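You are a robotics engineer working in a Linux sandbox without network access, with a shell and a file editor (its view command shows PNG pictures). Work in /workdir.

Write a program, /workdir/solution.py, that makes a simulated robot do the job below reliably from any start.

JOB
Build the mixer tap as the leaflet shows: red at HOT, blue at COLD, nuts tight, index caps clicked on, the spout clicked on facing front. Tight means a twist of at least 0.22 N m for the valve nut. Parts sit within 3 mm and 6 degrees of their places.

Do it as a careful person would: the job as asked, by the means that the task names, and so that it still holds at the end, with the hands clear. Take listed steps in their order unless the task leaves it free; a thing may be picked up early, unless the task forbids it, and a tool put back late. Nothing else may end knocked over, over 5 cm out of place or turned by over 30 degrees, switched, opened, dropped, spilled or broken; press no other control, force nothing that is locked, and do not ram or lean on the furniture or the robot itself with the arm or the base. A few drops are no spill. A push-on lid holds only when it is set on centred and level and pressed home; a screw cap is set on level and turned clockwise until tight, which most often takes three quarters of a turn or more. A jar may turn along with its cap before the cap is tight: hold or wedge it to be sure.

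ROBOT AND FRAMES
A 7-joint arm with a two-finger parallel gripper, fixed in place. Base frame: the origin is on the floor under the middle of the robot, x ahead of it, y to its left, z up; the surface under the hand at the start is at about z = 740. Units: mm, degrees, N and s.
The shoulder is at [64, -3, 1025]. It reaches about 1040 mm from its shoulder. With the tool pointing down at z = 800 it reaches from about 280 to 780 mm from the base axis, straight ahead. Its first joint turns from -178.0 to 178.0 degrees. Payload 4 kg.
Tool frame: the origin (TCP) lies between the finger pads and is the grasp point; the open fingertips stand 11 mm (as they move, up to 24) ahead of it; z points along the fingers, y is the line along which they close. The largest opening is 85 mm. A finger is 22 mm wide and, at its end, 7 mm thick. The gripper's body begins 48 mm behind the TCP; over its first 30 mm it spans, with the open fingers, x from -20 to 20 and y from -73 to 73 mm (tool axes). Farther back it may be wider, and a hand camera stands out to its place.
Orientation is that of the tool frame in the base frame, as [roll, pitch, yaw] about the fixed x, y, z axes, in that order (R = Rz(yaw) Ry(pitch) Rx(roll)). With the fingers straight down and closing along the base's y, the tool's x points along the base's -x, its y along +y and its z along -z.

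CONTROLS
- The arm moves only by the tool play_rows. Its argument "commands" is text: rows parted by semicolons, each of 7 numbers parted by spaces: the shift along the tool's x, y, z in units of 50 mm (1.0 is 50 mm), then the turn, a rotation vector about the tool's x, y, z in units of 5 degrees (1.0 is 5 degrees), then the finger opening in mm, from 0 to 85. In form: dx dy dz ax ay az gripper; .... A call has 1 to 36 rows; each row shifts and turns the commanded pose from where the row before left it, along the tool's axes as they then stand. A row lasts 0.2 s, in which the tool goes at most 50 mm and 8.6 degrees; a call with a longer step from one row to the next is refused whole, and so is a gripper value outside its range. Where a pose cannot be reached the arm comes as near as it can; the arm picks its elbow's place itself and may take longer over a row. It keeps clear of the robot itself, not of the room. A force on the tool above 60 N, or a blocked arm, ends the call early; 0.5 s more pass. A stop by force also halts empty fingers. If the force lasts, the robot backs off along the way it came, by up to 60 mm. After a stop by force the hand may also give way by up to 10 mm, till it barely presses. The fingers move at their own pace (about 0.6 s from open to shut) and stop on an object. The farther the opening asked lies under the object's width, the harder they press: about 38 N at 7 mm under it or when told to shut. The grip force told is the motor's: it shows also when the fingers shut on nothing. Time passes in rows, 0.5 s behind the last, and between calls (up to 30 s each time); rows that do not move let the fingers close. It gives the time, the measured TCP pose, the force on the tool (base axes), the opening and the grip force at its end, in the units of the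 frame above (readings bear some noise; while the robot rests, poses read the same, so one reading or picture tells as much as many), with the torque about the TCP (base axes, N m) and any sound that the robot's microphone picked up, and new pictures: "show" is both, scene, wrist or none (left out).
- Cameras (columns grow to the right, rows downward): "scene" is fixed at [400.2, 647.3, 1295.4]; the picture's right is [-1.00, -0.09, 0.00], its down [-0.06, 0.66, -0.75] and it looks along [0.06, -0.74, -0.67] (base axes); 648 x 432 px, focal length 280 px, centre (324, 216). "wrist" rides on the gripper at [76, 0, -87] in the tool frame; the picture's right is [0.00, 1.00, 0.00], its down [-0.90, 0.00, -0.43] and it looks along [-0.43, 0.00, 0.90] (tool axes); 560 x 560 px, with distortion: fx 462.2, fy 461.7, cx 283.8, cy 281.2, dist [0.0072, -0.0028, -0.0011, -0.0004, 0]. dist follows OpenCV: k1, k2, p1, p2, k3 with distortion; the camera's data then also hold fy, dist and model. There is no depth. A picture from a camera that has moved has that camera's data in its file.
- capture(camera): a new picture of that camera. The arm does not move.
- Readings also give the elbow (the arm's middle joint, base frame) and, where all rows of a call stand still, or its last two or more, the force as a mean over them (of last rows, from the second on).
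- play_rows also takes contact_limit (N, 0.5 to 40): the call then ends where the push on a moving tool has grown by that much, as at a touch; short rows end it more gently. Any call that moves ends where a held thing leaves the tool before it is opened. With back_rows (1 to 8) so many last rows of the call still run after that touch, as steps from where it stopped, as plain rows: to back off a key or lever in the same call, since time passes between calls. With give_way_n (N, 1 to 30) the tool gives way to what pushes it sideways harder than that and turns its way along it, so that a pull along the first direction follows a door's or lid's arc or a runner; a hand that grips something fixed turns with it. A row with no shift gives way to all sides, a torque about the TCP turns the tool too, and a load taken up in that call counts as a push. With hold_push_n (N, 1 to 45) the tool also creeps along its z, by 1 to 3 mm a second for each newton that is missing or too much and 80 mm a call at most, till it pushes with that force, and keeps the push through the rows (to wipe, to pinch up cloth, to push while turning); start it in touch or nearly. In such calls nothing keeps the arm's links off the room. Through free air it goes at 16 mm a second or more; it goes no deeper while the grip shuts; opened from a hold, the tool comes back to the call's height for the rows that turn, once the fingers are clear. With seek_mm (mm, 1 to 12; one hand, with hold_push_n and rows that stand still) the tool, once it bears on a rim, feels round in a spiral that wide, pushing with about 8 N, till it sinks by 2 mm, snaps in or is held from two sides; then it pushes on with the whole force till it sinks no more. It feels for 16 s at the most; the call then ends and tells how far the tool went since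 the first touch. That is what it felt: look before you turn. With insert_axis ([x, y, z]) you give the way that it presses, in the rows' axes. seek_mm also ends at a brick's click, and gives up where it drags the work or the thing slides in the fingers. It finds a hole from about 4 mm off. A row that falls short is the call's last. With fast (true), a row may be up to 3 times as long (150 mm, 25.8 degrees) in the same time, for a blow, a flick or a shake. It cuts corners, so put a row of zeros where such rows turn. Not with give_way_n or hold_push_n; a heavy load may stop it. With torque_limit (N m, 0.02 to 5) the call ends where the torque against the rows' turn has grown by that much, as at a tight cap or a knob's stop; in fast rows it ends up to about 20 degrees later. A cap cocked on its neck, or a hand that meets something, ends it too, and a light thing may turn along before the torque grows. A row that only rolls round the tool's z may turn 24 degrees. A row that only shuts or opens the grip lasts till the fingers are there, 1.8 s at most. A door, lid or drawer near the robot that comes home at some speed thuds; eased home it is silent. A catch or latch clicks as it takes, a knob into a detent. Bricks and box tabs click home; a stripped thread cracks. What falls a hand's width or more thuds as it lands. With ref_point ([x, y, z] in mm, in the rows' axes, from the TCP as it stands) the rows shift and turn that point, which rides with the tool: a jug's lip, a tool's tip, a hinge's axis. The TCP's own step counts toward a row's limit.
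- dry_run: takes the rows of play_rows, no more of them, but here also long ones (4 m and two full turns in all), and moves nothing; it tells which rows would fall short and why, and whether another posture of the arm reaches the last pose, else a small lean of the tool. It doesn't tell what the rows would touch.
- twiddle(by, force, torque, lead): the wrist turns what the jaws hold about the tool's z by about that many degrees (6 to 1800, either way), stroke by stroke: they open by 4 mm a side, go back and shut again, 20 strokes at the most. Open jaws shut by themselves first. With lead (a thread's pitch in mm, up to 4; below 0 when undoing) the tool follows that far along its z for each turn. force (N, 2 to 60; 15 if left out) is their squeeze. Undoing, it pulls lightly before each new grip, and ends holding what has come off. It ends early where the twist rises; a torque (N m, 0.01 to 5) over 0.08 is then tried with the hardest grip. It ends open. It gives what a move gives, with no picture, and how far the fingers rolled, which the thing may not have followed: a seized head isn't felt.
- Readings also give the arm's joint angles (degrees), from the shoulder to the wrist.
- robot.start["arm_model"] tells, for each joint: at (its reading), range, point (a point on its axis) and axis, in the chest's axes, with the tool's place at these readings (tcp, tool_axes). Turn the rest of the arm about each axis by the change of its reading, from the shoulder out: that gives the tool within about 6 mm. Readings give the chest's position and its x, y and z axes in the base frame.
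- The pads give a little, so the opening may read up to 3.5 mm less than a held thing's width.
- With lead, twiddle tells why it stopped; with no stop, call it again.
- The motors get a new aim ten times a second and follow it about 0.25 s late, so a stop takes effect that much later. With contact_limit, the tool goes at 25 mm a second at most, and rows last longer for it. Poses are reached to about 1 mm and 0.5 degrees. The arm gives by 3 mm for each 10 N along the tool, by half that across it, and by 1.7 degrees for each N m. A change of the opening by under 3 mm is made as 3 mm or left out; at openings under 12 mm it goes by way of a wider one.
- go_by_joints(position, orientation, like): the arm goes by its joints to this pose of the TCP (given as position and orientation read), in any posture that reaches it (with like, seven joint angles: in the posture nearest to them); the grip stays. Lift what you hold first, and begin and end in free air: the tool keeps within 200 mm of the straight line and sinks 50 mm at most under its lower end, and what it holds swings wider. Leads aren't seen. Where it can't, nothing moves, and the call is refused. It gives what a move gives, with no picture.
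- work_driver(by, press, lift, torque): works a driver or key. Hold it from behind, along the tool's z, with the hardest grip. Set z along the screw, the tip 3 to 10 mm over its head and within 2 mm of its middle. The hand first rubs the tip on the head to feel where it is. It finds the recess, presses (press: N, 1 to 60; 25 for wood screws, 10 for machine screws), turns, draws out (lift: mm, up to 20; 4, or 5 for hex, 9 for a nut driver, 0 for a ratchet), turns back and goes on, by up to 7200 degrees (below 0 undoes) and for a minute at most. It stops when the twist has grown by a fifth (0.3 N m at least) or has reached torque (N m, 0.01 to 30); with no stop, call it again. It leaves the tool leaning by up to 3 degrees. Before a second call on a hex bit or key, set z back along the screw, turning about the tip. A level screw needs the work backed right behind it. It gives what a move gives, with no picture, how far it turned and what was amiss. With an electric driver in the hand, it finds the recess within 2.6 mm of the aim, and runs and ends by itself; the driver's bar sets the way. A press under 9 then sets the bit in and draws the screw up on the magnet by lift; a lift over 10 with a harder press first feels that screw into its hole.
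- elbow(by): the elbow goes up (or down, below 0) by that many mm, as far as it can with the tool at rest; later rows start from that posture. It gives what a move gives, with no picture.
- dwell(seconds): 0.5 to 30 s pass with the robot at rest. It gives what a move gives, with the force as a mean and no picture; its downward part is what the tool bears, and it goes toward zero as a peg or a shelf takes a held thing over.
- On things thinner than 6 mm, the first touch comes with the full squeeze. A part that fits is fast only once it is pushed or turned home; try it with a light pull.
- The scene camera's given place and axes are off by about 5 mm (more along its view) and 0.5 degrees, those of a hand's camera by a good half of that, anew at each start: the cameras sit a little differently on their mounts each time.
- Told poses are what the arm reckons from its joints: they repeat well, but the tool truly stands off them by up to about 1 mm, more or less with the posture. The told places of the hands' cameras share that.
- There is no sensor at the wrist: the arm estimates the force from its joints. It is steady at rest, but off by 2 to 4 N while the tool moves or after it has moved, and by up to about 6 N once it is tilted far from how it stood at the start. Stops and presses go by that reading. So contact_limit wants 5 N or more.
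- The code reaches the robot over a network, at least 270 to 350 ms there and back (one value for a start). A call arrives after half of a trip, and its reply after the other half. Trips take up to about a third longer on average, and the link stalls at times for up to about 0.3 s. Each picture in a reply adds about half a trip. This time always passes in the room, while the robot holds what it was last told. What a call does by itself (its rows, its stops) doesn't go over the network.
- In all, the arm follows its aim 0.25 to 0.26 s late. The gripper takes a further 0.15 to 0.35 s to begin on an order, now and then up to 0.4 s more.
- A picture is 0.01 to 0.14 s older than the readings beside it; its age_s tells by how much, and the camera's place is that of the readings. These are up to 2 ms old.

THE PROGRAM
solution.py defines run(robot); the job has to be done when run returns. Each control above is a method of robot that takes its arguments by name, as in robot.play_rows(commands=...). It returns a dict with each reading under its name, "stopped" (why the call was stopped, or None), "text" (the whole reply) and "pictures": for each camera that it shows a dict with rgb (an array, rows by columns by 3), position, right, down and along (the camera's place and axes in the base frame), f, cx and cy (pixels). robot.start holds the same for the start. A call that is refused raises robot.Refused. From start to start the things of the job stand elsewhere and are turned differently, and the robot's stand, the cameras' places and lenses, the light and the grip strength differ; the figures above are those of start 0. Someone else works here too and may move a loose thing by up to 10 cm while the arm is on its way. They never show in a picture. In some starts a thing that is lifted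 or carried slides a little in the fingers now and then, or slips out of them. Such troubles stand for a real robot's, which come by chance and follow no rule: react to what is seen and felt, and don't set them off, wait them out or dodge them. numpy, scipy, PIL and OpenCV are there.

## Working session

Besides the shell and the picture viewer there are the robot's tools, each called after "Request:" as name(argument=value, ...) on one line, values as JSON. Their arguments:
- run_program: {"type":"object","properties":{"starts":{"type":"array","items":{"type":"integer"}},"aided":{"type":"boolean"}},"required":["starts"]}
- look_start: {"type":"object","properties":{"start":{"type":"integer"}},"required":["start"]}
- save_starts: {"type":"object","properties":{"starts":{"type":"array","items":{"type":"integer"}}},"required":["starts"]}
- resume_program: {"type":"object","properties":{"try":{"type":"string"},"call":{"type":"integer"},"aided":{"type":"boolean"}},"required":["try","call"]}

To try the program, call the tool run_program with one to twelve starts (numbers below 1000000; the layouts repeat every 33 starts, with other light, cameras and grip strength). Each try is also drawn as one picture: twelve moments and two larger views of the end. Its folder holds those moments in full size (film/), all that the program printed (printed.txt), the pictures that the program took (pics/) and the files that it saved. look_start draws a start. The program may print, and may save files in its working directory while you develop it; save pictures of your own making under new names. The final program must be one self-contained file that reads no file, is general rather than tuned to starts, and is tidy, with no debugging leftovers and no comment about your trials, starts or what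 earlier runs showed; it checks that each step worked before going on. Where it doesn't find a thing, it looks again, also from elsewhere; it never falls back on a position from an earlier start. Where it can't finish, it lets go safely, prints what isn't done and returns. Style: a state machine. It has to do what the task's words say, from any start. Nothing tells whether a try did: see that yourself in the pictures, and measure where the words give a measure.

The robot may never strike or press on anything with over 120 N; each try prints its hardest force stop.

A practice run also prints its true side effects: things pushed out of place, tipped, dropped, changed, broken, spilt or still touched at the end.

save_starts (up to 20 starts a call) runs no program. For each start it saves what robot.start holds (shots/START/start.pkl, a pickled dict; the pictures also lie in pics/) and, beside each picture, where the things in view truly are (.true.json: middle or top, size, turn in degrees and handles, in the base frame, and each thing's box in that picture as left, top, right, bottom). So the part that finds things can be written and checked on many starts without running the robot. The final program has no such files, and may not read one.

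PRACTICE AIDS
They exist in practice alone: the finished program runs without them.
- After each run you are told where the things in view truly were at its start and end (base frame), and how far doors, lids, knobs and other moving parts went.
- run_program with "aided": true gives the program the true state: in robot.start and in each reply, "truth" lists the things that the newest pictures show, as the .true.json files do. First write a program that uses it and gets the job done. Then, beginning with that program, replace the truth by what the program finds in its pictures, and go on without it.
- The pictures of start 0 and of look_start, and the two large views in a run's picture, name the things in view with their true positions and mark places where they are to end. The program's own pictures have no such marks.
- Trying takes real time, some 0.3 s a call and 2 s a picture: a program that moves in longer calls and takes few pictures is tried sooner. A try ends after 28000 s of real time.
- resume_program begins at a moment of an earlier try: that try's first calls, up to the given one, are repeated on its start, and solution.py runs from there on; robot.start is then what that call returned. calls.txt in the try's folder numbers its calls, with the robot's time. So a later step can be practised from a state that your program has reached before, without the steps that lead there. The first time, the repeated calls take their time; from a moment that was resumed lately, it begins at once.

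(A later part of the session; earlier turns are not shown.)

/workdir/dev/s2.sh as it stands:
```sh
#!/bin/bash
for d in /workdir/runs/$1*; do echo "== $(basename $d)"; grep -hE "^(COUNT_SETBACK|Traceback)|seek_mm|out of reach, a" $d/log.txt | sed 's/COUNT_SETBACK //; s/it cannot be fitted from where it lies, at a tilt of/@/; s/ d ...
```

```bash
cd /workdir; grep -nE "^[A-Z]|suspects|fallen|hold lean" runs/044_start310/log.txt | sed -n '/SETBACK valve shroud cold/,/ADVANCE blue index/p' | grep -v "^[0-9]*:COUNT" | cut -c1-170 | head -120; echo; grep -n -B22 -A3 "COUNT_SETBACK" runs/044_start314/log.txt | cut -c1-230
```

```text
376:SETBACK valve shroud cold it slipped out of the fingers
378:WITHDRAW valve shroud cold
381:SEARCH valve shroud cold
420:EXAMINE valve shroud cold
421:   suspects [([474.0, -168.0, 753.4], 0, 0.16), ([473.7, -168.1, 753.0], 0, 0.0)]
434:CHOOSE valve shroud cold
435:APPROACH valve shroud cold part [473.6, -168.0, 740.0] yaw 68 lean 0 head -22
439:GRASP valve shroud cold part [473.5, -167.9, 740.0] yaw 0 lean 0 head -22
445:CARRY valve shroud cold
449:FIT valve shroud cold
452:RELEASE valve shroud cold
456:CHECK valve shroud cold
461:ADVANCE valve shroud cold
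462:CHOOSE cross handle hot
463:APPROACH cross handle hot part [759.9, 55.5, 740.0] yaw 4 lean 5 head 319
467:GRASP cross handle hot part [759.9, 54.5, 740.0] yaw 4 lean 5 head 319
473:CARRY cross handle hot
477:FIT cross handle hot
479:RELEASE cross handle hot
483:CHECK cross handle hot
489:CHECK_HANDLE cross handle hot
492:ADVANCE cross handle hot
494:CHOOSE cross handle cold
495:EXAMINE cross handle cold
496:   suspects [([686.7, -534.3, 750.5], 0, 0.0)]
510:PICK_UP cross handle cold
511:   fallen [687.2, -533.9, 750.7] axis [0.0, 0.0, 1.0] S 0.13
518:SET_DOWN cross handle cold
519:   hold lean 24 [-4.2, -0.0, 25.6] [0]
525:WITHDRAW cross handle cold
528:EXAMINE cross handle cold
529:   suspects [([469.2, -289.4, 750.4], 0, 0.0)]
543:CHOOSE cross handle cold
544:APPROACH cross handle cold part [469.9, -289.7, 740.0] yaw -124 lean 0 head -79
548:GRASP cross handle cold part [469.9, -289.5, 740.0] yaw -32 lean 0 head 283
554:CARRY cross handle cold
558:FIT cross handle cold
560:RELEASE cross handle cold
564:CHECK cross handle cold
569:CHECK_HANDLE cross handle cold
572:ADVANCE cross handle cold
574:CHOOSE red index cap hot
575:APPROACH red index cap hot part [660.5, 70.2, 740.0] yaw 0 lean 0 head 7
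579:GRASP red index cap hot part [661.2, 71.6, 740.0] yaw 0 lean 0 head 7
585:CARRY red index cap hot
589:FIT red index cap hot
591:RELEASE red index cap hot
595:CHECK red index cap hot
600:ADVANCE red index cap hot
601:CHOOSE blue index cap cold
602:APPROACH blue index cap cold part [617.7, -435.3, 740.0] yaw 0 lean 0 head -38
606:GRASP blue index cap cold part [618.2, -435.3, 740.0] yaw 0 lean 0 head -38
612:CARRY blue index cap cold
615:SETBACK blue index cap cold it slipped out of the fingers
617:WITHDRAW blue index cap cold
620:SEARCH blue index cap cold
659:EXAMINE blue index cap cold
660:   suspects [([783.4, -510.6, 749.4], 89, 0.21), ([777.2, -507.0, 747.0], 0, 0.0)]
669:PICK_UP blue index cap cold
670:   fallen [783.5, -510.7, 749.2] axis [-0.87, 0.49, -0.04] S 0.25
678:SET_DOWN blue index cap cold
679:   hold lean 42 [2.3, -0.0, 23.1] [0]
687:WITHDRAW blue index cap cold
690:EXAMINE blue index cap cold
691:   suspects [([469.2, -289.4, 746.9], 0, 0.0)]
705:EXAMINE blue index cap cold
706:   suspects []
707:SETBACK blue index cap cold it is nowhere to be seen
709:WITHDRAW blue index cap cold
712:SEARCH blue index cap cold
751:EXAMINE blue index cap cold
752:   suspects [([502.9, -268.4, 747.4], 180, 0.18)]
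766:PICK_UP blue index cap cold
767:   fallen [502.9, -268.5, 747.5] axis [-0.0, 0.0, -1.0] S 0.18
775:SET_DOWN blue index cap cold
776:   hold lean 150 [3.6, -0.0, 15.3] [90, 180]
780:SETBACK blue index cap cold it slipped out of the fingers
782:WITHDRAW blue index cap cold
785:SEARCH blue index cap cold
842:EXAMINE blue index cap cold
843:   suspects [([389.8, -306.8, 747.4], 180, 0.15)]
857:PICK_UP blue index cap cold
858:   fallen [389.7, -306.9, 747.4] axis [0.0, 0.0, -1.0] S 0.20
868:SET_DOWN blue index cap cold
869:   hold lean 135 [2.0, 0.0, 16.7] [90]
873:REFUSED go_by_joints it found no way there; nothing moved
878:WITHDRAW blue index cap cold
881:EXAMINE blue index cap cold
882:   suspects [([429.2, -329.4, 749.4], 90, 0.0)]
901:PICK_UP blue index cap cold
902:   fallen [431.8, -326.6, 749.6] axis [0.04, -1.0, 0.04] S 0.13
910:SET_DOWN blue index cap cold
911:   hold lean 54 [-5.2, -0.0, 24.9] [0, 90]
913:SETBACK blue index cap cold it slipped out of the fingers
915:WITHDRAW blue index cap cold
918:SEARCH blue index cap cold
975:EXAMINE blue index cap cold
976:   suspects [([435.9, -394.9, 746.6], 0, 0.47), ([435.8, -394.4, 747.0], 0, 0.0)]
989:CHOOSE blue index cap cold
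990:APPROACH blue index cap cold part [435.8, -395.1, 740.0] yaw 73 lean 0 head -46
994:GRASP blue index cap cold part [436.0, -395.2, 740.0] yaw 0 lean 0 head -46
1000:CARRY blue index cap cold
1004:FIT blue index cap cold
1006:RELEASE blue index cap cold
1010:CHECK blue index cap cold
1015:ADVANCE blue index cap cold

451-   #358 capture 40
452-GRASP bearing ring middle part [711.8, 42.3, 740.0] yaw 0 lean 0 head 56
453-   #359 play t896 {'contact_limit': 14.0} aim [712.2, 42.8, 840.1] at [712.2, 42.1, 809.8] [-179.8, 0.0, 55.8] F [-0.3, 0.0, 1.7] T [0.01, 0.0, -0.09] g 48.6 q3 -1 
454-   #360 play t899 {'contact_limit': 14.0} aim [711.8, 42.3, 810.1] at [711.8, 42.5, 764.9] [-179.8, 0.1, 55.8] F [0.4, 0.3, 3.0] T [0.0, -0.08, -0.09] g 48.6 q3 -1 
455-   #361 play t901  aim [711.8, 42.3, 765.1] at [711.9, 42.5, 765.4] [-179.8, 0.0, 55.8] F [0.4, 0.1, 2.8] T [-0.01, -0.12, -0.13] g 34.3 q3 -1 
456-   #362 play t902  aim [711.8, 42.3, 765.1] at [711.9, 42.5, 765.4] [-179.8, 0.0, 55.8] F [0.3, 0.1, 2.8] T [-0.01, -0.14, -0.13] g 34.3 q3 -1 
457-   #363 play t905  aim [711.8, 42.3, 765.1] at [712.1, 42.0, 810.0] [-179.8, 0.0, 55.8] F [1.0, -0.2, 1.1] T [0.13, 0.07, -0.15] g 34.3 q3 -1 
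458-CARRY bearing ring middle
459-   #364 play t909 {'contact_limit': 14.0} aim [711.8, 42.3, 810.1] at [712.2, 42.1, 899.8] [-179.8, 0.0, 55.8] F [-0.4, -0.7, -0.2] T [-0.07, -0.07, -0.23] g 34.3 q3 -1 
460-   #365 go_b t915  aim [599.6, -31.6, 900.0] at [599.5, -31.2, 899.9] [-179.9, -0.1, -48.9] F [1.9, -1.4, -0.5] T [0.38, 0.3, -0.01] g 34.3 q3 2 
461-   #366 play t917 {'contact_limit': 14.0} aim [599.6, -31.6, 900.0] at [599.8, -31.4, 893.3] [-179.9, -0.1, -48.9] F [-0.2, -2.6, 2.2] T [0.29, -0.05, -0.04] g 34.3 q3 2 
462-FIT bearing ring middle
463-   #367 play t921 {'contact_limit': 10.0} aim [599.6, -31.6, 893.5] at [600.2, -30.4, 871.1] [-180.0, -0.1, -48.9] F [-0.3, -0.7, 0.8] T [0.15, -0.27, -0.14] g 34.3 q3 2 stopped in row 16: TOUCH
464-RELEASE bearing ring middle
465-   #368 play t922  aim [599.6, -31.6, 871.2] at [600.0, -30.9, 871.6] [-179.9, -0.1, -48.9] F [0.0, 0.9, 1.8] T [0.2, -0.26, -0.13] g 34.3 q3 2 
466-   #369 play t924  aim [599.6, -31.6, 871.1] at [599.8, -31.6, 871.6] [-179.9, -0.1, -48.9] F [-0.5, -0.5, 0.5] T [0.15, -0.03, -0.2] g 48.3 q3 2 
467-   #370 play t927  aim [599.6, -31.6, 871.1] at [599.5, -31.3, 946.4] [-179.9, -0.1, -48.9] F [-0.2, 0.3, 0.2] T [0.13, -0.07, -0.29] g 48.3 q3 2 
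468-CHECK bearing ring middle
469-   #371 go_b t928  aim [599.5, -31.4, 909.1] at [599.4, -31.1, 908.7] [-179.9, 0.0, -48.9] F [-0.5, -0.2, 1.9] T [0.04, -0.32, -0.19] g 48.3 q3 2 
470-   #372 play t930  aim [599.5, -31.4, 909.1] at [599.5, -31.1, 909.0] [-179.9, 0.0, -48.9] F [-0.6, -0.3, 2.0] T [0.04, -0.32, -0.19] g 26.2 q3 2 
471-   #373 play t932 {'contact_limit': 10.0} aim [599.5, -31.4, 909.1] at [600.6, -30.5, 878.7] [-179.6, -0.1, -48.7] F [0.6, 1.6, 1.2] T [0.3, 0.0, -0.08] g 26.9 q3 1 stopped in row 5: TOUCH
472-   #374 play t934  aim [599.5, -31.4, 878.7] at [599.4, -31.3, 908.6] [-179.7, -0.1, -48.8] F [1.4, -1.2, -1.9] T [0.18, 0.19, -0.15] g 26.2 q3 1 
473:COUNT_SETBACK bearing ring middle its top is felt +37 mm off its place
474-   #375 play t936  aim [599.5, -31.4, 909.1] at [599.5, -31.4, 908.7] [-179.9, 0.3, -48.8] F [1.5, -1.5, -1.2] T [0.26, 0.26, -0.35] g 48.3 q3 1 
475-GRASP bearing ring middle part [599.5, -31.4, 845.9] yaw 90 lean 0 head -49
476-   #376 play t937 {'contact_limit': 14.0} aim [599.5, -31.4, 909.1] at [599.7, -31.5, 915.7] [-179.9, 0.3, -48.8] F [1.7, -1.7, -1.1] T [0.22, 0.29, -0.14] g 48.3 q3 1 
```

```bash
cd /workdir; sed -n '669,690p;766,781p;857,880p;901,914p' runs/044_start310/log.txt | cut -c1-250
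```

```text
PICK_UP blue index cap cold
   fallen [783.5, -510.7, 749.2] axis [-0.87, 0.49, -0.04] S 0.25
   #546 play t1412  aim [747.8, -485.5, 976.3] at [747.8, -485.1, 975.8] [-180.0, -28.4, -35.1] F [-1.0, -2.4, -0.6] T [0.07, -0.34, 0.08] g 32.4 q3 1 
   #547 go_b t1419  aim [724.5, -477.8, 840.0] at [725.0, -478.2, 840.2] [179.6, 50.6, 150.5] F [-0.7, -2.1, -0.3] T [-0.1, -0.42, 0.28] g 32.4 q3 1 
   #548 play t1421 {'contact_limit': 14.0} aim [724.5, -477.8, 840.0] at [724.2, -477.9, 814.1] [179.6, 50.5, 150.5] F [-2.6, -3.0, 1.4] T [0.08, -0.49, 0.47] g 32.4 q3 7 
   #549 play t1424 {'contact_limit': 14.0} aim [724.5, -477.8, 813.9] at [749.6, -492.0, 789.5] [179.6, 50.5, 150.5] F [-2.9, -1.6, -1.4] T [-0.21, -0.69, 0.31] g 32.4 q3 2 
   #550 play t1426 {'contact_limit': 10.0} aim [749.8, -491.9, 790.0] at [775.3, -506.2, 766.1] [179.6, 50.6, 150.5] F [-2.0, -3.0, -1.8] T [-0.05, -0.75, 0.33] g 32.4 q3 -18 
   #551 play t1428  aim [775.1, -506.0, 766.2] at [775.3, -506.1, 765.9] [179.6, 50.6, 150.5] F [-1.9, -2.9, -1.8] T [-0.05, -0.74, 0.31] g 18.8 q3 -17 
   #552 play t1431  aim [775.1, -506.0, 766.2] at [774.7, -505.8, 810.8] [179.6, 50.6, 150.5] F [-2.7, -3.9, -0.5] T [0.05, -0.59, 0.35] g 18.8 q3 -29 
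SET_DOWN blue index cap cold
   hold lean 42 [2.3, -0.0, 23.1] [0]
   #553 play t1438 {'contact_limit': 14.0} aim [775.1, -506.0, 811.2] at [774.8, -506.2, 944.4] [-179.7, 52.6, 150.9] F [-2.9, -1.3, -1.3] T [-0.05, -0.62, 0.16] g 18.8 q3 -43 
   #554 play t1439 {'contact_limit': 14.0} aim [775.1, -506.0, 945.0] at [774.8, -505.7, 959.6] [-179.7, 52.6, 150.9] F [-1.2, -3.0, -3.2] T [-0.06, -0.83, 0.1] g 18.8 q3 -45 
   #555 go_b t1443  aim [527.4, -439.1, 853.7] at [527.3, -439.2, 854.2] [169.4, 2.8, 99.2] F [-1.1, -3.5, 1.2] T [0.53, -0.36, -0.1] g 18.8 q3 -22 
   #556 go_b t1447  aim [459.3, -303.4, 960.0] at [459.2, -303.6, 959.4] [-179.6, -42.0, 54.7] F [0.8, -3.5, -1.1] T [0.44, -0.15, 0.06] g 18.8 q3 -2 
   #557 play t1455 {'contact_limit': 14.0} aim [459.3, -303.4, 960.0] at [458.6, -303.6, 800.1] [-179.6, -42.0, 54.7] F [2.7, -3.4, -0.4] T [0.32, 0.12, 0.67] g 18.8 q3 -2 
   #558 play t1460 {'contact_limit': 10.0} aim [459.3, -303.4, 800.5] at [459.5, -303.4, 765.3] [-179.7, -42.0, 54.7] F [1.6, -2.6, 1.1] T [0.17, 0.15, 0.53] g 18.8 q3 -3 stopped in row 21: TOUCH
   #559 play t1461  aim [459.3, -303.4, 765.4] at [459.6, -303.4, 765.3] [-179.7, -42.0, 54.7] F [1.7, -2.4, 1.0] T [0.18, 0.14, 0.52] g 18.8 q3 -3 
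WITHDRAW blue index cap cold
   #560 play t1463  aim [459.3, -303.4, 765.3] at [459.6, -303.3, 765.3] [-179.7, -42.0, 54.7] F [1.9, -2.6, 0.6] T [0.2, 0.15, 0.53] g 32.9 q3 -3 
   #561 play t1465  aim [459.3, -303.4, 765.3] at [439.6, -330.7, 802.1] [-179.7, -42.0, 54.7] F [3.0, -2.6, 0.5] T [0.33, 0.37, 0.22] g 32.9 q3 -2 
EXAMINE blue index cap cold
PICK_UP blue index cap cold
   fallen [502.9, -268.5, 747.5] axis [-0.0, 0.0, -1.0] S 0.18
   #627 play t1674  aim [511.2, -322.0, 889.2] at [511.3, -321.6, 889.0] [179.9, -34.3, 99.0] F [2.8, -1.3, 2.8] T [-0.09, 0.21, 0.35] g 32.4 q3 -1 
   #628 go_b t1685  aim [460.9, -267.1, 855.0] at [461.2, -266.8, 855.7] [179.9, 29.8, 178.2] F [-0.7, -2.8, -0.9] T [0.25, -0.42, 0.16] g 32.4 q3 2 
   #629 play t1687 {'contact_limit': 14.0} aim [460.9, -267.1, 855.0] at [460.6, -267.5, 834.2] [179.9, 29.8, 178.1] F [-1.0, -2.8, 0.3] T [0.35, -0.36, 0.31] g 32.4 q3 -1 
   #630 play t1690 {'contact_limit': 14.0} aim [460.9, -267.1, 834.4] at [479.3, -267.8, 801.4] [179.9, 29.8, 178.2] F [0.6, -0.7, -0.5] T [-0.08, -0.09, 0.13] g 32.4 q3 -6 
   #631 play t1693 {'contact_limit': 10.0} aim [479.6, -267.7, 801.9] at [498.4, -268.3, 769.3] [179.9, 29.8, 178.1] F [-1.4, -3.4, 0.8] T [0.28, -0.22, 0.26] g 32.4 q3 -5 
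   #632 play t1694  aim [498.4, -268.4, 769.4] at [498.4, -268.4, 769.6] [179.9, 29.8, 178.1] F [-1.4, -3.4, 0.9] T [0.28, -0.21, 0.26] g 18.8 q3 -5 
   #633 play t1698  aim [498.4, -268.4, 769.4] at [498.2, -268.5, 814.4] [179.9, 29.8, 178.1] F [-1.4, -1.2, -0.5] T [0.13, -0.54, -0.19] g 18.8 q3 -5 
SET_DOWN blue index cap cold
   hold lean 150 [3.6, -0.0, 15.3] [90, 180]
   #634 play t1702 {'contact_limit': 14.0} aim [498.4, -268.4, 814.4] at [498.1, -268.1, 884.8] [179.9, 29.8, 178.2] F [-0.9, -3.5, -2.3] T [0.37, -0.43, -0.05] g 18.8 q3 8 
   #635 play t1704 {'contact_limit': 14.0} aim [498.4, -268.4, 885.0] at [498.6, -267.9, 899.5] [179.9, 29.8, 178.1] F [-1.3, -4.2, -0.7] T [0.51, -0.33, 0.1] g 18.8 q3 10 
   #636 go_b t1706  aim [391.5, -481.6, 847.3] at [451.9, -321.7, 871.1] [-175.6, 20.9, -168.8] F [-0.3, -2.4, 0.3] T [0.33, -0.01, 0.03] g 0.0 q3 12 heard: thud | stopped: the held thing left the tool; the commanded pose is now the measured one
SETBACK blue index cap cold it slipped out of the fingers
COUNT_SETBACK blue index cap cold it slipped out of the fingers
PICK_UP blue index cap cold
   fallen [389.7, -306.9, 747.4] axis [0.0, 0.0, -1.0] S 0.20
   #707 play t1885  aim [386.0, -382.5, 879.0] at [385.8, -382.6, 879.2] [180.0, -43.4, 87.0] F [5.2, -2.0, -0.3] T [0.41, 0.59, 0.56] g 32.9 q3 -0 
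   #708 play t1886 {'contact_limit': 14.0} aim [386.0, -382.5, 879.0] at [385.8, -382.2, 885.0] [180.0, -43.4, 87.0] F [5.0, -2.9, -1.9] T [0.58, 0.57, 0.39] g 32.9 q3 -0 
   #709 go_b t1890  aim [337.7, -308.1, 853.2] at [337.7, -307.8, 853.1] [-146.2, 13.9, 72.7] F [2.8, -1.1, -0.3] T [0.04, 0.31, -0.15] g 32.9 q3 -0 
   #710 go_b t1894  aim [398.2, -244.4, 885.0] at [398.6, -244.1, 884.8] [179.8, 44.9, 82.2] F [-2.1, -1.1, -1.3] T [-0.41, -0.63, -0.01] g 32.9 q3 0 
   #711 play t1898 {'contact_limit': 14.0} aim [398.2, -244.4, 885.0] at [397.8, -244.4, 820.3] [179.9, 44.9, 82.2] F [-1.3, 0.3, 0.6] T [-0.21, -0.43, 0.07] g 32.9 q3 2 
   #712 play t1901 {'contact_limit': 14.0} aim [398.2, -244.4, 820.4] at [394.1, -270.3, 793.6] [179.9, 44.9, 82.2] F [0.2, 0.6, -0.2] T [-0.31, -0.02, 0.02] g 32.9 q3 5 
   #713 play t1903 {'contact_limit': 10.0} aim [394.7, -270.7, 793.9] at [390.6, -296.7, 767.6] [179.9, 44.9, 82.2] F [-1.5, 0.1, 0.4] T [-0.26, -0.27, 0.21] g 32.9 q3 8 
   #714 play t1905  aim [391.1, -296.9, 767.4] at [390.7, -296.6, 767.6] [179.9, 44.9, 82.2] F [-1.5, 0.0, 0.6] T [-0.22, -0.27, 0.21] g 18.0 q3 8 
   #715 play t1908  aim [391.1, -296.9, 767.4] at [390.8, -297.2, 812.6] [179.9, 44.9, 82.2] F [-1.1, 0.8, -1.9] T [-0.46, -0.26, -0.04] g 18.0 q3 7 
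SET_DOWN blue index cap cold
   hold lean 135 [2.0, 0.0, 16.7] [90]
   #716 play t1916 {'contact_limit': 14.0} aim [391.1, -296.9, 812.4] at [390.9, -297.1, 945.5] [179.8, 44.9, 82.2] F [-1.7, -0.2, 0.2] T [-0.04, -0.41, -0.07] g 18.0 q3 2 
   #717 go_b t1919  aim [469.3, -142.0, 864.5] at [469.2, -141.5, 864.5] [166.0, 3.0, 52.8] F [-0.9, -2.9, 0.6] T [0.15, -0.46, 0.05] g 18.0 q3 -0 
   #718 go_b t1922  aim [595.6, -122.8, 913.5] at [595.5, -122.5, 913.6] [162.4, -32.0, 19.2] F [0.3, -2.8, -0.3] T [0.24, -0.12, 0.08] g 18.0 q3 -1 
REFUSED go_by_joints it found no way there; nothing moved
   #719 play t1930  aim [595.6, -122.8, 913.5] at [427.4, -308.7, 944.9] [179.9, -45.1, -86.6] F [-1.4, -0.4, -0.3] T [-0.21, -0.4, 0.0] g 17.6 q3 96 
   #720 play t1936 {'contact_limit': 14.0} aim [428.0, -309.2, 945.0] at [427.1, -309.2, 805.3] [-180.0, -45.1, -86.7] F [-2.3, 0.0, -0.8] T [-0.33, -0.53, 0.21] g 17.6 q3 71 
   #721 play t1942 {'contact_limit': 10.0} aim [428.0, -309.2, 804.8] at [427.6, -308.7, 765.1] [-180.0, -45.0, -86.6] F [-1.3, -0.3, -0.7] T [-0.33, -0.37, 0.41] g 17.6 q3 67 stopped in row 24: TOUCH
   #722 play t1943  aim [428.0, -309.2, 765.1] at [427.5, -308.8, 765.1] [180.0, -45.1, -86.6] F [-1.3, -0.7, -1.0] T [-0.32, -0.38, 0.42] g 17.6 q3 67 
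WITHDRAW blue index cap cold
   #723 play t1945  aim [428.0, -309.2, 765.1] at [428.3, -308.7, 764.6] [180.0, -45.1, -86.6] F [-2.3, -0.2, -1.5] T [-0.5, -0.51, 0.45] g 31.9 q3 67 
   #724 play t1947  aim [428.0, -309.2, 765.1] at [425.6, -273.5, 799.7] [-177.9, -46.5, -88.3] F [-1.7, -2.7, -1.4] T [0.07, -0.48, 0.11] g 31.9 q3 68 
PICK_UP blue index cap cold
   fallen [431.8, -326.6, 749.6] axis [0.04, -1.0, 0.04] S 0.13
   #742 play t2012  aim [432.3, -383.8, 891.5] at [431.8, -383.4, 891.3] [179.7, -34.3, 93.5] F [2.1, -3.9, 0.5] T [0.43, 0.26, 0.13] g 32.4 q3 0 
   #743 go_b t2022  aim [434.1, -379.7, 855.0] at [433.5, -379.7, 855.3] [-179.9, 33.4, -87.5] F [3.4, -2.6, 1.4] T [0.13, 0.4, 0.35] g 32.9 q3 1 
   #744 play t2024 {'contact_limit': 14.0} aim [434.1, -379.7, 855.0] at [433.8, -379.2, 829.5] [-179.9, 33.5, -87.5] F [1.5, -2.4, 3.4] T [-0.02, 0.15, 0.24] g 32.4 q3 1 
   #745 play t2027 {'contact_limit': 14.0} aim [434.1, -379.7, 829.8] at [432.9, -358.4, 798.8] [-179.9, 33.5, -87.5] F [4.2, -4.2, 2.1] T [0.26, 0.45, 0.45] g 32.4 q3 1 
   #746 play t2030 {'contact_limit': 10.0} aim [433.2, -359.0, 798.6] at [432.2, -337.7, 767.3] [-179.9, 33.5, -87.5] F [2.6, -3.8, 2.8] T [0.22, 0.27, 0.34] g 32.4 q3 0 
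   #747 play t2031  aim [432.3, -338.3, 767.3] at [432.2, -337.6, 767.2] [-179.9, 33.5, -87.5] F [2.4, -3.5, 2.5] T [0.19, 0.23, 0.33] g 18.8 q3 0 
   #748 play t2034  aim [432.3, -338.3, 767.3] at [432.4, -337.4, 812.5] [-179.9, 33.4, -87.5] F [3.3, -3.2, 0.0] T [0.26, 0.23, 0.08] g 18.8 q3 0 
SET_DOWN blue index cap cold
   hold lean 54 [-5.2, -0.0, 24.9] [0, 90]
   #749 play t2040 {'contact_limit': 14.0} aim [432.3, -338.3, 812.3] at [431.9, -338.1, 930.3] [-179.9, 33.4, -87.5] F [3.1, -2.4, 0.3] T [0.28, 0.33, 0.06] g 0.0 q3 1 heard: thud | stopped in row 13: the held thing left the tool; the commanded pose
SETBACK blue index cap cold it slipped out of the fingers
COUNT_SETBACK blue index cap cold it slipped out of the fingers
```

Request:
run_program(starts=[320,321,322,323,324,325,326,327,328,329])

```text
start 320: the program ran to its end; ended at 1722 s after 657 calls; force stops 0; side effects: none; picture: runs/045_start320/film.png
truly, at the start (base frame, mm): red valve middle [479.0, 12.0, 771.0], turned -65.0 degrees; valve shroud middle [470.0, 285.0, 753.0], turned -17.0 degrees; cross handle middle [697.0, 224.0, 750.0], turned -20.0 degrees; blue valve middle [712.0, -234.0, 771.0], turned 74.0 degrees; valve shroud middle [831.0, -30.0, 753.0], turned -86.0 degrees; cross handle middle [842.0, -159.0, 750.0], turned -68.0 degrees; bearing ring middle [489.0, 152.0, 744.0], turned 155.0 degrees; spout collar middle [618.0, -242.0, 747.0], turned 56.0 degrees; valve nut middle [644.0, 305.0, 748.0], turned -64.0 degrees; red index cap middle [579.0, 363.0, 747.0], turned -117.0 degrees; valve nut middle [489.0, -130.0, 748.0], turned -38.0 degrees; blue index cap middle [439.0, -62.0, 747.0], turned -127.0 degrees; swan neck spout middle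 [725.0, 4.0, 838.0], turned 180.0 degrees
truly, at the end (base frame, mm): valve shroud middle [599.0, 159.0, 813.0], turned -22.0 degrees; cross handle middle [600.0, 160.0, 836.0], turned 0.0 degrees; valve shroud middle [600.0, -20.0, 813.0], turned -99.0 degrees; cross handle middle [600.0, -21.0, 836.0], turned -90.0 degrees; spout collar middle [600.0, 69.0, 815.0], turned 127.0 degrees; red index cap middle [599.0, 160.0, 855.0], turned -135.0 degrees; blue index cap middle [600.0, -20.0, 855.0], turned -120.0 degrees; swan neck spout middle [541.0, 70.0, 908.0], turned -90.0 degrees
calls 657 sim 1721.4 real 974 0 calls 657 sim 1721.4 real 974

start 321: the program ran to its end; ended at 1389 s after 526 calls; force stops 0; side effects: none; picture: runs/045_start321/film.png
truly, at the start (base frame, mm): red valve middle [573.0, 348.0, 771.0], turned -73.0 degrees; valve shroud middle [442.0, 249.0, 753.0], turned -122.0 degrees; cross handle middle [676.0, 164.0, 750.0], turned -2.0 degrees; blue valve middle [741.0, 23.0, 771.0], turned 87.0 degrees; valve shroud middle [767.0, -308.0, 753.0], turned -129.0 degrees; cross handle middle [543.0, -422.0, 750.0], turned 56.0 degrees; bearing ring middle [677.0, 84.0, 744.0], turned -19.0 degrees; spout collar middle [647.0, -336.0, 747.0], turned -109.0 degrees; valve nut middle [599.0, 173.0, 748.0], turned -84.0 degrees; red index cap middle [423.0, 160.0, 747.0], turned -95.0 degrees; valve nut middle [511.0, -210.0, 748.0], turned 76.0 degrees; blue index cap middle [587.0, -316.0, 747.0], turned 73.0 degrees; swan neck spout middle [725.0, -96.0, 838.0], turned 180.0 degrees
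truly, at the end (base frame, mm): valve shroud middle [599.0, 61.0, 813.0], turned -123.0 degrees; cross handle middle [600.0, 60.0, 836.0], turned 0.0 degrees; valve shroud middle [599.0, -119.0, 813.0], turned -137.0 degrees; cross handle middle [600.0, -120.0, 836.0], turned 90.0 degrees; spout collar middle [600.0, -31.0, 815.0], turned -130.0 degrees; red index cap middle [600.0, 60.0, 855.0], turned -112.0 degrees; blue index cap middle [599.0, -120.0, 855.0], turned 91.0 degrees; swan neck spout middle [541.0, -30.0, 908.0], turned -90.0 degrees
calls 526 sim 1388.5 real 785 0 calls 526 sim 1388.5 real 785

start 322: the program ran to its end; ended at 1501 s after 581 calls; force stops 0; side effects: none; picture: runs/045_start322/film.png
truly, at the start (base frame, mm): red valve middle [669.0, 306.0, 771.0], turned -88.0 degrees; valve shroud middle [508.0, 326.0, 753.0], turned 118.0 degrees; cross handle middle [613.0, 372.0, 750.0], turned 73.0 degrees; blue valve middle [494.0, -197.0, 771.0], turned 0.0 degrees; valve shroud middle [796.0, -286.0, 753.0], turned 76.0 degrees; cross handle middle [589.0, -325.0, 750.0], turned 119.0 degrees; bearing ring middle [753.0, 84.0, 744.0], turned -113.0 degrees; spout collar middle [910.0, -93.0, 747.0], turned -61.0 degrees; valve nut middle [689.0, 222.0, 748.0], turned -103.0 degrees; red index cap middle [496.0, 197.0, 747.0], turned -125.0 degrees; valve nut middle [714.0, -206.0, 748.0], turned 9.0 degrees; blue index cap middle [524.0, -111.0, 747.0], turned 97.0 degrees; swan neck spout middle [775.0, -46.0, 838.0], turned 180.0 degrees
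truly, at the end (base frame, mm): valve shroud middle [650.0, 110.0, 813.0], turned 111.0 degrees; cross handle middle [651.0, 110.0, 836.0], turned 91.0 degrees; valve shroud middle [651.0, -69.0, 813.0], turned 117.0 degrees; cross handle middle [650.0, -70.0, 836.0], turned 90.0 degrees; spout collar middle [650.0, 19.0, 815.0], turned -176.0 degrees; red index cap middle [651.0, 110.0, 855.0], turned -139.0 degrees; blue index cap middle [650.0, -70.0, 855.0], turned 105.0 degrees; swan neck spout middle [591.0, 20.0, 908.0], turned -90.0 degrees
calls 581 sim 1501.3 real 858 0 calls 581 sim 1501.3 real 858

start 323: the program ran to its end; ended at 1403 s after 542 calls; force stops 0; side effects: none; picture: runs/045_start323/film.png
truly, at the start (base frame, mm): red valve middle [701.0, 115.0, 771.0], turned -176.0 degrees; valve shroud middle [354.0, 83.0, 753.0], turned 170.0 degrees; cross handle middle [648.0, 298.0, 750.0], turned -173.0 degrees; blue valve middle [493.0, -349.0, 771.0], turned -102.0 degrees; valve shroud middle [487.0, -92.0, 753.0], turned -131.0 degrees; cross handle middle [571.0, -450.0, 750.0], turned -55.0 degrees; bearing ring middle [766.0, 6.0, 744.0], turned -97.0 degrees; spout collar middle [809.0, -286.0, 747.0], turned -50.0 degrees; valve nut middle [499.0, 144.0, 748.0], turned 172.0 degrees; red index cap middle [503.0, 70.0, 747.0], turned 177.0 degrees; valve nut middle [679.0, -289.0, 748.0], turned -81.0 degrees; blue index cap middle [595.0, -323.0, 747.0], turned 81.0 degrees; swan neck spout middle [725.0, -146.0, 838.0], turned 180.0 degrees
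truly, at the end (base frame, mm): valve shroud middle [600.0, 9.0, 813.0], turned -179.0 degrees; cross handle middle [600.0, 9.0, 836.0], turned -180.0 degrees; valve shroud middle [599.0, -170.0, 813.0], turned -142.0 degrees; cross handle middle [600.0, -171.0, 836.0], turned -90.0 degrees; spout collar middle [600.0, -81.0, 815.0], turned -97.0 degrees; swan neck spout middle [530.0, -349.0, 752.0], turned 174.0 degrees
Not done: spout (middle) 1 calls 542 sim 1403.1 real 869

start 324: the program ran to its end; ended at 1537 s after 568 calls; force stops 0; side effects: none; picture: runs/045_start324/film.png
truly, at the start (base frame, mm): red valve middle [627.0, 337.0, 771.0], turned 14.0 degrees; valve shroud middle [391.0, 115.0, 753.0], turned -54.0 degrees; cross handle middle [485.0, 95.0, 750.0], turned -154.0 degrees; blue valve middle [470.0, -298.0, 771.0], turned -65.0 degrees; valve shroud middle [843.0, 26.0, 753.0], turned -51.0 degrees; cross handle middle [907.0, -246.0, 750.0], turned -52.0 degrees; bearing ring middle [696.0, 84.0, 744.0], turned 85.0 degrees; spout collar middle [491.0, -166.0, 747.0], turned -137.0 degrees; valve nut middle [516.0, 202.0, 748.0], turned -113.0 degrees; red index cap middle [608.0, 234.0, 747.0], turned 145.0 degrees; valve nut middle [632.0, -207.0, 748.0], turned -99.0 degrees; blue index cap middle [666.0, -282.0, 747.0], turned -72.0 degrees; swan neck spout middle [725.0, -46.0, 838.0], turned -180.0 degrees
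truly, at the end (base frame, mm): valve shroud middle [599.0, 110.0, 813.0], turned -43.0 degrees; cross handle middle [600.0, 110.0, 836.0], turned -90.0 degrees; valve shroud middle [600.0, -70.0, 813.0], turned -56.0 degrees; cross handle middle [600.0, -70.0, 836.0], turned 0.0 degrees; spout collar middle [600.0, 20.0, 815.0], turned -165.0 degrees; red index cap middle [600.0, 110.0, 855.0], turned 133.0 degrees; blue index cap middle [600.0, -70.0, 856.0], turned -54.0 degrees; swan neck spout middle [541.0, 20.0, 908.0], turned -90.0 degrees
calls 568 sim 1536.9 real 867 0 calls 568 sim 1536.9 real 867

start 325: the program ran to its end; ended at 1353 s after 518 calls; force stops 0; side effects: none; picture: runs/045_start325/film.png
truly, at the start (base frame, mm): red valve middle [483.0, -50.0, 771.0], turned -168.0 degrees; valve shroud middle [471.0, 85.0, 753.0], turned 58.0 degrees; cross handle middle [699.0, 464.0, 750.0], turned 116.0 degrees; blue valve middle [736.0, -172.0, 771.0], turned 171.0 degrees; valve shroud middle [829.0, -82.0, 753.0], turned -21.0 degrees; cross handle middle [851.0, -189.0, 750.0], turned 127.0 degrees; bearing ring middle [718.0, 177.0, 744.0], turned 164.0 degrees; spout collar middle [566.0, -259.0, 747.0], turned -148.0 degrees; valve nut middle [627.0, 308.0, 748.0], turned -99.0 degrees; red index cap middle [458.0, 307.0, 747.0], turned -78.0 degrees; valve nut middle [667.0, -140.0, 748.0], turned -173.0 degrees; blue index cap middle [530.0, -127.0, 747.0], turned -86.0 degrees; swan neck spout middle [725.0, 4.0, 838.0], turned 180.0 degrees
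truly, at the end (base frame, mm): valve shroud middle [601.0, 161.0, 813.0], turned 76.0 degrees; cross handle middle [600.0, -20.0, 836.0], turned -180.0 degrees; valve shroud middle [601.0, -19.0, 813.0], turned -11.0 degrees; cross handle middle [600.0, 161.0, 836.0], turned 180.0 degrees; spout collar middle [600.0, 71.0, 815.0], turned -68.0 degrees; red index cap middle [600.0, 160.0, 855.0], turned -99.0 degrees; blue index cap middle [601.0, -20.0, 855.0], turned -21.0 degrees; swan neck spout middle [541.0, 70.0, 908.0], turned -90.0 degrees
calls 518 sim 1352.5 real 783 0 calls 518 sim 1352.5 real 783

start 326: the program ran to its end; ended at 1179 s after 456 calls; force stops 0; side effects: none; picture: runs/045_start326/film.png
truly, at the start (base frame, mm): red valve middle [505.0, -19.0, 771.0], turned -130.0 degrees; valve shroud middle [652.0, 356.0, 753.0], turned -85.0 degrees; cross handle middle [420.0, 109.0, 750.0], turned -164.0 degrees; blue valve middle [792.0, -189.0, 771.0], turned 72.0 degrees; valve shroud middle [708.0, -158.0, 753.0], turned -47.0 degrees; cross handle middle [743.0, -264.0, 750.0], turned -99.0 degrees; bearing ring middle [673.0, 447.0, 744.0], turned -94.0 degrees; spout collar middle [518.0, -264.0, 747.0], turned 97.0 degrees; valve nut middle [500.0, 294.0, 748.0], turned -91.0 degrees; red index cap middle [636.0, 279.0, 747.0], turned -50.0 degrees; valve nut middle [606.0, -166.0, 748.0], turned -92.0 degrees; blue index cap middle [504.0, -105.0, 747.0], turned -119.0 degrees; swan neck spout middle [725.0, 4.0, 838.0], turned 180.0 degrees
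truly, at the end (base frame, mm): valve shroud middle [600.0, -21.0, 813.0], turned -144.0 degrees; cross handle middle [600.0, 159.0, 836.0], turned -90.0 degrees; valve shroud middle [600.0, 159.0, 813.0], turned -4.0 degrees; cross handle middle [600.0, -21.0, 836.0], turned -90.0 degrees; spout collar middle [600.0, 69.0, 815.0], turned -180.0 degrees; red index cap middle [600.0, 159.0, 855.0], turned -59.0 degrees; blue index cap middle [600.0, -21.0, 855.0], turned -114.0 degrees; swan neck spout middle [541.0, 71.0, 908.0], turned -91.0 degrees
calls 456 sim 1179.1 real 700 0 calls 456 sim 1179.1 real 700

start 327: the program ran to its end; ended at 1312 s after 508 calls; force stops 0; side effects: none; picture: runs/045_start327/film.png
truly, at the start (base frame, mm): red valve middle [504.0, 438.0, 771.0], turned -90.0 degrees; valve shroud middle [471.0, 120.0, 753.0], turned -134.0 degrees; cross handle middle [642.0, 361.0, 750.0], turned 162.0 degrees; blue valve middle [880.0, -55.0, 771.0], turned -172.0 degrees; valve shroud middle [488.0, -44.0, 753.0], turned 42.0 degrees; cross handle middle [363.0, -47.0, 750.0], turned -112.0 degrees; bearing ring middle [713.0, 193.0, 744.0], turned -163.0 degrees; spout collar middle [672.0, -310.0, 747.0], turned 10.0 degrees; valve nut middle [481.0, 202.0, 748.0], turned 131.0 degrees; valve nut middle [716.0, -136.0, 748.0], turned -54.0 degrees; blue index cap middle [485.0, -180.0, 747.0], turned -117.0 degrees; swan neck spout middle [725.0, 4.0, 838.0], turned 180.0 degrees
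truly, at the end (base frame, mm): valve shroud middle [600.0, 159.0, 813.0], turned -121.0 degrees; cross handle middle [600.0, 159.0, 836.0], turned 179.0 degrees; valve shroud middle [600.0, -20.0, 813.0], turned 27.0 degrees; cross handle middle [600.0, -20.0, 836.0], turned -180.0 degrees; spout collar middle [600.0, 69.0, 815.0], turned 90.0 degrees; red index cap middle [601.0, 160.0, 855.0], turned -96.0 degrees; blue index cap middle [599.0, -20.0, 855.0], turned -97.0 degrees; swan neck spout middle [541.0, 70.0, 908.0], turned -90.0 degrees
calls 508 sim 1311.6 real 778 0 calls 508 sim 1311.6 real 778

start 328: the program ran to its end; ended at 4981 s after 1853 calls; force stops 0; side effects: tap nut hot on the floor; picture: runs/045_start328/film.png
truly, at the start (base frame, mm): red valve middle [436.0, -3.0, 771.0], turned -169.0 degrees; valve shroud middle [362.0, 97.0, 753.0], turned 71.0 degrees; cross handle middle [696.0, 351.0, 750.0], turned 24.0 degrees; blue valve middle [789.0, -184.0, 771.0], turned -92.0 degrees; valve shroud middle [647.0, -431.0, 753.0], turned -136.0 degrees; cross handle middle [780.0, -282.0, 750.0], turned 93.0 degrees; bearing ring middle [474.0, 142.0, 744.0], turned -43.0 degrees; spout collar middle [556.0, -436.0, 747.0], turned 92.0 degrees; valve nut middle [733.0, 188.0, 748.0], turned -85.0 degrees; red index cap middle [457.0, 211.0, 747.0], turned -95.0 degrees; valve nut middle [481.0, -211.0, 748.0], turned 177.0 degrees; blue index cap middle [629.0, -307.0, 747.0], turned -70.0 degrees; swan neck spout middle [725.0, -96.0, 838.0], turned 180.0 degrees
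truly, at the end (base frame, mm): red valve middle [600.0, 59.0, 825.0], turned -163.0 degrees; valve shroud middle [362.0, 97.0, 753.0], turned 71.0 degrees; cross handle middle [707.0, 374.0, 750.0], turned -101.0 degrees; blue valve middle [599.0, -120.0, 825.0], turned -68.0 degrees; valve shroud middle [647.0, -431.0, 753.0], turned -136.0 degrees; cross handle middle [778.0, -283.0, 750.0], turned 117.0 degrees; bearing ring middle [474.0, 142.0, 744.0], turned -43.0 degrees; spout collar middle [556.0, -436.0, 747.0], turned 92.0 degrees; red index cap middle [457.0, 211.0, 747.0], turned -95.0 degrees; valve nut middle [600.0, 60.0, 811.0], turned -173.0 degrees; blue index cap middle [629.0, -307.0, 747.0], turned -70.0 degrees; swan neck spout middle [725.0, -96.0, 838.0], turned 180.0 degrees
Not done: valve nut (cold) 10 calls 1853 sim 4980.6 real 2856

start 329: the program ran to its end; ended at 1917 s after 731 calls; force stops 0; side effects: none; picture: runs/045_start329/film.png
truly, at the start (base frame, mm): red valve middle [106.0, -684.0, 771.0], turned 86.0 degrees; valve shroud middle [214.0, -671.0, 753.0], turned 9.0 degrees; cross handle middle [224.0, -357.0, 750.0], turned 165.0 degrees; blue valve middle [167.0, -443.0, 771.0], turned 52.0 degrees; valve shroud middle [-76.0, -448.0, 753.0], turned -93.0 degrees; cross handle middle [-262.0, -401.0, 750.0], turned 81.0 degrees; bearing ring middle [305.0, -656.0, 744.0], turned 138.0 degrees; spout collar middle [10.0, -459.0, 747.0], turned -180.0 degrees; valve nut middle [297.0, -589.0, 748.0], turned -158.0 degrees; red index cap middle [367.0, -530.0, 747.0], turned 13.0 degrees; valve nut middle [-168.0, -647.0, 748.0], turned -79.0 degrees; blue index cap middle [-191.0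, -447.0, 747.0], turned 120.0 degrees; swan neck spout middle [4.0, -675.0, 838.0], turned 90.0 degrees
truly, at the end (base frame, mm): valve shroud middle [-21.0, -549.0, 813.0], turned -158.0 degrees; cross handle middle [159.0, -550.0, 836.0], turned 180.0 degrees; valve shroud middle [160.0, -550.0, 813.0], turned -46.0 degrees; cross handle middle [-20.0, -550.0, 836.0], turned 90.0 degrees; spout collar middle [70.0, -550.0, 815.0], turned -107.0 degrees; red index cap middle [160.0, -551.0, 855.0], turned -7.0 degrees; blue index cap middle [-20.0, -550.0, 855.0], turned 141.0 degrees; swan neck spout middle [70.0, -491.0, 908.0], turned -180.0 degrees
calls 731 sim 1916.5 real 1077 0 calls 731 sim 1916.5 real 1077
```

```bash
cd /workdir; dev/s2.sh 045 | paste - - | cut -c1-900; sed -n '/^CHOOSE spout/,$p' runs/045_start323/log.txt | cut -c1-260 | grep -v "capture" | tail -90
```

```text
== 045_start320	 blue valve cold SLIP | nut cold SLIP | nut cold the fingers closed to 0 mm, not on it |
== 045_start321	 nut hot the fingers closed to 0 mm, not on it |
== 045_start322	 red valve hot SLIP | spout collar the fingers closed to 0 mm, not on it |
== 045_start323	 handle cold the fingers closed to 0 mm, not on it | spout @ 2 | spout the fingers closed to 24 mm, not on it | spout it is nowhere to be seen | spout @ 2 | SHORT | spout the arm was stopped on its way | SHORT | spout the arm was stopped on its way | SHORT | spout the arm was stopped on its way | SHORT | spout the arm was stopped on its way | SHORT | spout the arm was stopped on its way | SHORT | spout the arm was stopped on its way | SHORT | spout the arm was stopped on its way | SHORT | spout the arm was stopped on its way | SHORT | spout the arm was stopped on its way | SHORT | spout the arm was stopped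 on its way | SHORT | spout the arm was stopped on its way | SHORT | spout the arm was stopped on its way | SHORT | spout the arm was stopped on its way | SHORT | spout the arm was stopped on its way | SHORT | spout the arm was stopped on its way | SHORT | spout the arm 
== 045_start324	 handle cold @ 0 | handle cold the fingers closed to 0 mm, not on it |
== 045_start325	 nut cold the fingers closed to 0 mm, not on it |
== 045_start326	
== 045_start327	 ring SLIP | SEEK 5 |
== 045_start328	 blue valve cold SLIP | blue valve cold @ 91 | blue valve cold @ 88 | blue valve cold @ 99 | blue valve cold SLIP | nut cold SLIP |20 nut cold it is nowhere to be seen |
== 045_start329	 red valve hot SLIP | red valve hot @ 98 | red valve hot @ 90 | shroud cold SLIP | spout collar SLIP |
COUNT_SETBACK spout middle the arm was stopped on its way
SET_DOWN spout middle
   hold lean 129 [41.6, -162.2, 48.5] [90]
   #523 play t1368  aim [449.6, -368.3, 952.0] at [449.7, -368.4, 952.0] [-167.1, -28.7, -58.7] F [-0.5, -0.4, 0.4] T [0.0, 0.18, 0.0] g 23.2 q3 -15 out of reach, approached as far as the arm can: row 1 (row 1: joint 5, 7 at its end (1 is at the shoulder); sho
SETBACK spout middle the arm was stopped on its way
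COUNT_SETBACK spout middle the arm was stopped on its way
SET_DOWN spout middle
   hold lean 129 [41.6, -162.2, 48.5] [90]
   #524 play t1369  aim [449.7, -368.4, 952.0] at [449.8, -368.4, 951.2] [-166.7, -28.6, -58.8] F [-0.4, -0.1, 0.1] T [-0.02, 0.07, -0.03] g 23.2 q3 -16 out of reach, approached as far as the arm can: row 1 (row 1: joint 5, 7 at its end (1 is at the shoulder);
SETBACK spout middle the arm was stopped on its way
COUNT_SETBACK spout middle the arm was stopped on its way
SET_DOWN spout middle
   hold lean 129 [41.6, -162.2, 48.5] [90]
   #525 play t1371  aim [449.8, -368.4, 951.2] at [449.8, -368.4, 951.2] [-166.8, -28.6, -58.8] F [-0.6, -0.1, 0.0] T [-0.04, 0.05, -0.02] g 23.2 q3 -16 out of reach, approached as far as the arm can: row 1 (row 1: joint 5, 7 at its end (1 is at the shoulder);
SETBACK spout middle the arm was stopped on its way
COUNT_SETBACK spout middle the arm was stopped on its way
SET_DOWN spout middle
   hold lean 129 [41.6, -162.2, 48.5] [90]
   #526 play t1372  aim [449.8, -368.4, 951.2] at [449.8, -368.4, 951.2] [-166.8, -28.6, -58.8] F [-0.5, -0.1, 0.1] T [-0.02, 0.08, -0.03] g 23.2 q3 -16 out of reach, approached as far as the arm can: row 1 (row 1: joint 5, 7 at its end (1 is at the shoulder);
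SETBACK spout middle the arm was stopped on its way
COUNT_SETBACK spout middle the arm was stopped on its way
SET_DOWN spout middle
   hold lean 129 [41.6, -162.2, 48.5] [90]
   #527 play t1374  aim [449.8, -368.4, 951.2] at [449.7, -368.5, 951.5] [-166.4, -29.1, -59.0] F [-1.3, 0.3, 0.0] T [-0.2, -0.08, 0.03] g 23.2 q3 -17 out of reach, approached as far as the arm can: row 1 (row 1: joint 5, 7 at its end (1 is at the shoulder); s
SETBACK spout middle the arm was stopped on its way
COUNT_SETBACK spout middle the arm was stopped on its way
SET_DOWN spout middle
   hold lean 129 [41.6, -162.2, 48.5] [90]
   #528 play t1376  aim [449.7, -368.5, 951.5] at [449.7, -368.5, 951.5] [-166.4, -29.1, -59.0] F [-1.3, 0.3, 0.0] T [-0.21, -0.09, 0.05] g 23.2 q3 -17 out of reach, approached as far as the arm can: row 1 (row 1: joint 5, 7 at its end (1 is at the shoulder); 
SETBACK spout middle the arm was stopped on its way
COUNT_SETBACK spout middle the arm was stopped on its way
SET_DOWN spout middle
   hold lean 129 [41.6, -162.2, 48.5] [90]
   #529 play t1377  aim [449.7, -368.5, 951.5] at [449.8, -368.8, 950.8] [-166.1, -29.1, -59.1] F [-0.8, -0.2, -0.6] T [-0.09, -0.02, -0.01] g 23.2 q3 -18 out of reach, approached as far as the arm can: row 1 (row 1: joint 5, 7 at its end (1 is at the shoulder
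SETBACK spout middle the arm was stopped on its way
COUNT_SETBACK spout middle the arm was stopped on its way
SET_DOWN spout middle
   hold lean 129 [41.6, -162.2, 48.5] [90]
   #530 play t1379  aim [449.8, -368.8, 950.8] at [449.9, -368.8, 950.9] [-166.1, -29.1, -59.1] F [-0.7, -0.2, -0.6] T [-0.11, -0.02, -0.01] g 23.2 q3 -18 out of reach, approached as far as the arm can: row 1 (row 1: joint 5, 7 at its end (1 is at the shoulder
SETBACK spout middle the arm was stopped on its way
COUNT_SETBACK spout middle the arm was stopped on its way
SET_DOWN spout middle
   hold lean 129 [41.6, -162.2, 48.5] [90]
   #531 play t1380  aim [449.9, -368.8, 950.9] at [450.0, -369.0, 950.3] [-165.8, -29.0, -59.8] F [-0.3, -0.2, -0.5] T [-0.11, 0.17, -0.03] g 23.2 q3 -18 out of reach, approached as far as the arm can: row 1 (row 1: joint 5, 7 at its end (1 is at the shoulder)
SETBACK spout middle the arm was stopped on its way
COUNT_SETBACK spout middle the arm was stopped on its way
SET_DOWN spout middle
   hold lean 129 [41.6, -162.2, 48.5] [90]
   #532 play t1382  aim [450.0, -369.0, 950.3] at [449.9, -369.0, 950.3] [-165.8, -29.0, -59.8] F [-0.3, -0.2, -0.6] T [-0.12, 0.16, -0.03] g 23.2 q3 -18 out of reach, approached as far as the arm can: row 1 (row 1: joint 5, 7 at its end (1 is at the shoulder)
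SETBACK spout middle the arm was stopped on its way
COUNT_SETBACK spout middle the arm was stopped on its way
SET_DOWN spout middle
   hold lean 129 [41.6, -162.2, 48.5] [90]
   #533 play t1384  aim [449.9, -369.0, 950.3] at [449.7, -369.1, 950.6] [-165.4, -29.5, -59.9] F [-1.0, -1.1, 0.1] T [0.05, 0.09, -0.03] g 23.2 q3 -19 out of reach, approached as far as the arm can: row 1 (row 1: joint 5, 7 at its end (1 is at the shoulder); 
SETBACK spout middle the arm was stopped on its way
COUNT_SETBACK spout middle the arm was stopped on its way
SET_DOWN spout middle
   hold lean 129 [41.6, -162.2, 48.5] [90]
   #534 play t1385  aim [449.7, -369.1, 950.6] at [449.8, -369.2, 950.6] [-165.4, -29.5, -59.9] F [-1.0, -1.1, 0.1] T [0.05, 0.08, -0.03] g 23.2 q3 -19 out of reach, approached as far as the arm can: row 1 (row 1: joint 5, 7 at its end (1 is at the shoulder); 
SETBACK spout middle the arm was stopped on its way
COUNT_SETBACK spout middle the arm was stopped on its way
SET_DOWN spout middle
   hold lean 129 [41.6, -162.2, 48.5] [90]
   #535 play t1387  aim [449.8, -369.2, 950.6] at [449.6, -369.4, 949.8] [-165.1, -29.4, -60.1] F [-1.0, -0.9, -0.1] T [0.04, -0.09, 0.03] g 23.2 q3 -20 out of reach, approached as far as the arm can: row 1 (row 1: joint 5, 7 at its end (1 is at the shoulder);
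SETBACK spout middle the arm was stopped on its way
COUNT_SETBACK spout middle the arm was stopped on its way
SET_DOWN spout middle
   hold lean 129 [41.6, -162.2, 48.5] [90]
   #536 play t1388  aim [449.6, -369.4, 949.8] at [449.7, -369.4, 950.0] [-165.1, -29.4, -60.1] F [-0.8, -0.9, -0.1] T [0.02, -0.08, 0.02] g 23.2 q3 -20 out of reach, approached as far as the arm can: row 1 (row 1: joint 5, 7 at its end (1 is at the shoulder);
SETBACK spout middle the arm was stopped on its way
COUNT_SETBACK spout middle the arm was stopped on its way
SET_DOWN spout middle
   hold lean 129 [41.6, -162.2, 48.5] [90]
   #537 play t1390  aim [449.7, -369.4, 950.0] at [449.8, -369.5, 950.1] [-164.8, -29.4, -60.2] F [-0.3, -0.8, -0.2] T [-0.03, -0.01, -0.02] g 23.2 q3 -20 out of reach, approached as far as the arm can: row 1 (row 1: joint 5, 7 at its end (1 is at the shoulder
SETBACK spout middle the arm was stopped on its way
COUNT_SETBACK spout middle the arm was stopped on its way
SET_DOWN spout middle
   hold lean 129 [41.6, -162.2, 48.5] [90]
   #538 play t1392  aim [449.8, -369.5, 950.1] at [449.6, -369.4, 949.7] [-164.8, -29.4, -60.2] F [-0.5, -0.9, -0.2] T [0.0, 0.0, 0.06] g 23.2 q3 -20 out of reach, approached as far as the arm can: row 1 (row 1: joint 5, 7 at its end (1 is at the shoulder); sh
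SETBACK spout middle the arm was stopped on its way
COUNT_SETBACK spout middle the arm was stopped on its way
SET_DOWN spout middle
   hold lean 129 [41.6, -162.2, 48.5] [90]
   #539 play t1393  aim [449.6, -369.4, 949.7] at [449.6, -369.4, 949.7] [-164.8, -29.4, -60.2] F [-0.6, -0.9, -0.2] T [-0.01, -0.02, 0.05] g 23.2 q3 -20 out of reach, approached as far as the arm can: row 1 (row 1: joint 5, 7 at its end (1 is at the shoulder)
SETBACK spout middle the arm was stopped on its way
COUNT_SETBACK spout middle the arm was stopped on its way
LET_GO spout middle
   #540 play t1397 {'contact_limit': 10.0} aim [449.6, -369.4, 949.7] at [452.0, -368.6, 887.1] [-164.7, -29.5, -61.2] F [0.8, 0.0, 0.4] T [-0.07, 0.3, -0.12] g 23.2 q3 -17 out of reach, approached as far as the arm can: row 17 (row 17: joint 5, 7 at its end (
   #541 play t1399  aim [452.0, -368.6, 887.1] at [451.5, -368.5, 887.4] [-164.7, -29.5, -61.3] F [0.1, -0.8, 1.9] T [0.15, 0.11, -0.09] g 37.3 q3 -17 heard: thud, thud
   #542 play t1403 {'contact_limit': 14.0} aim [452.0, -368.6, 887.1] at [417.2, -346.5, 950.4] [-164.7, -29.6, -61.2] F [1.6, -1.9, 1.3] T [0.17, 0.12, 0.04] g 37.3 q3 -25 
```

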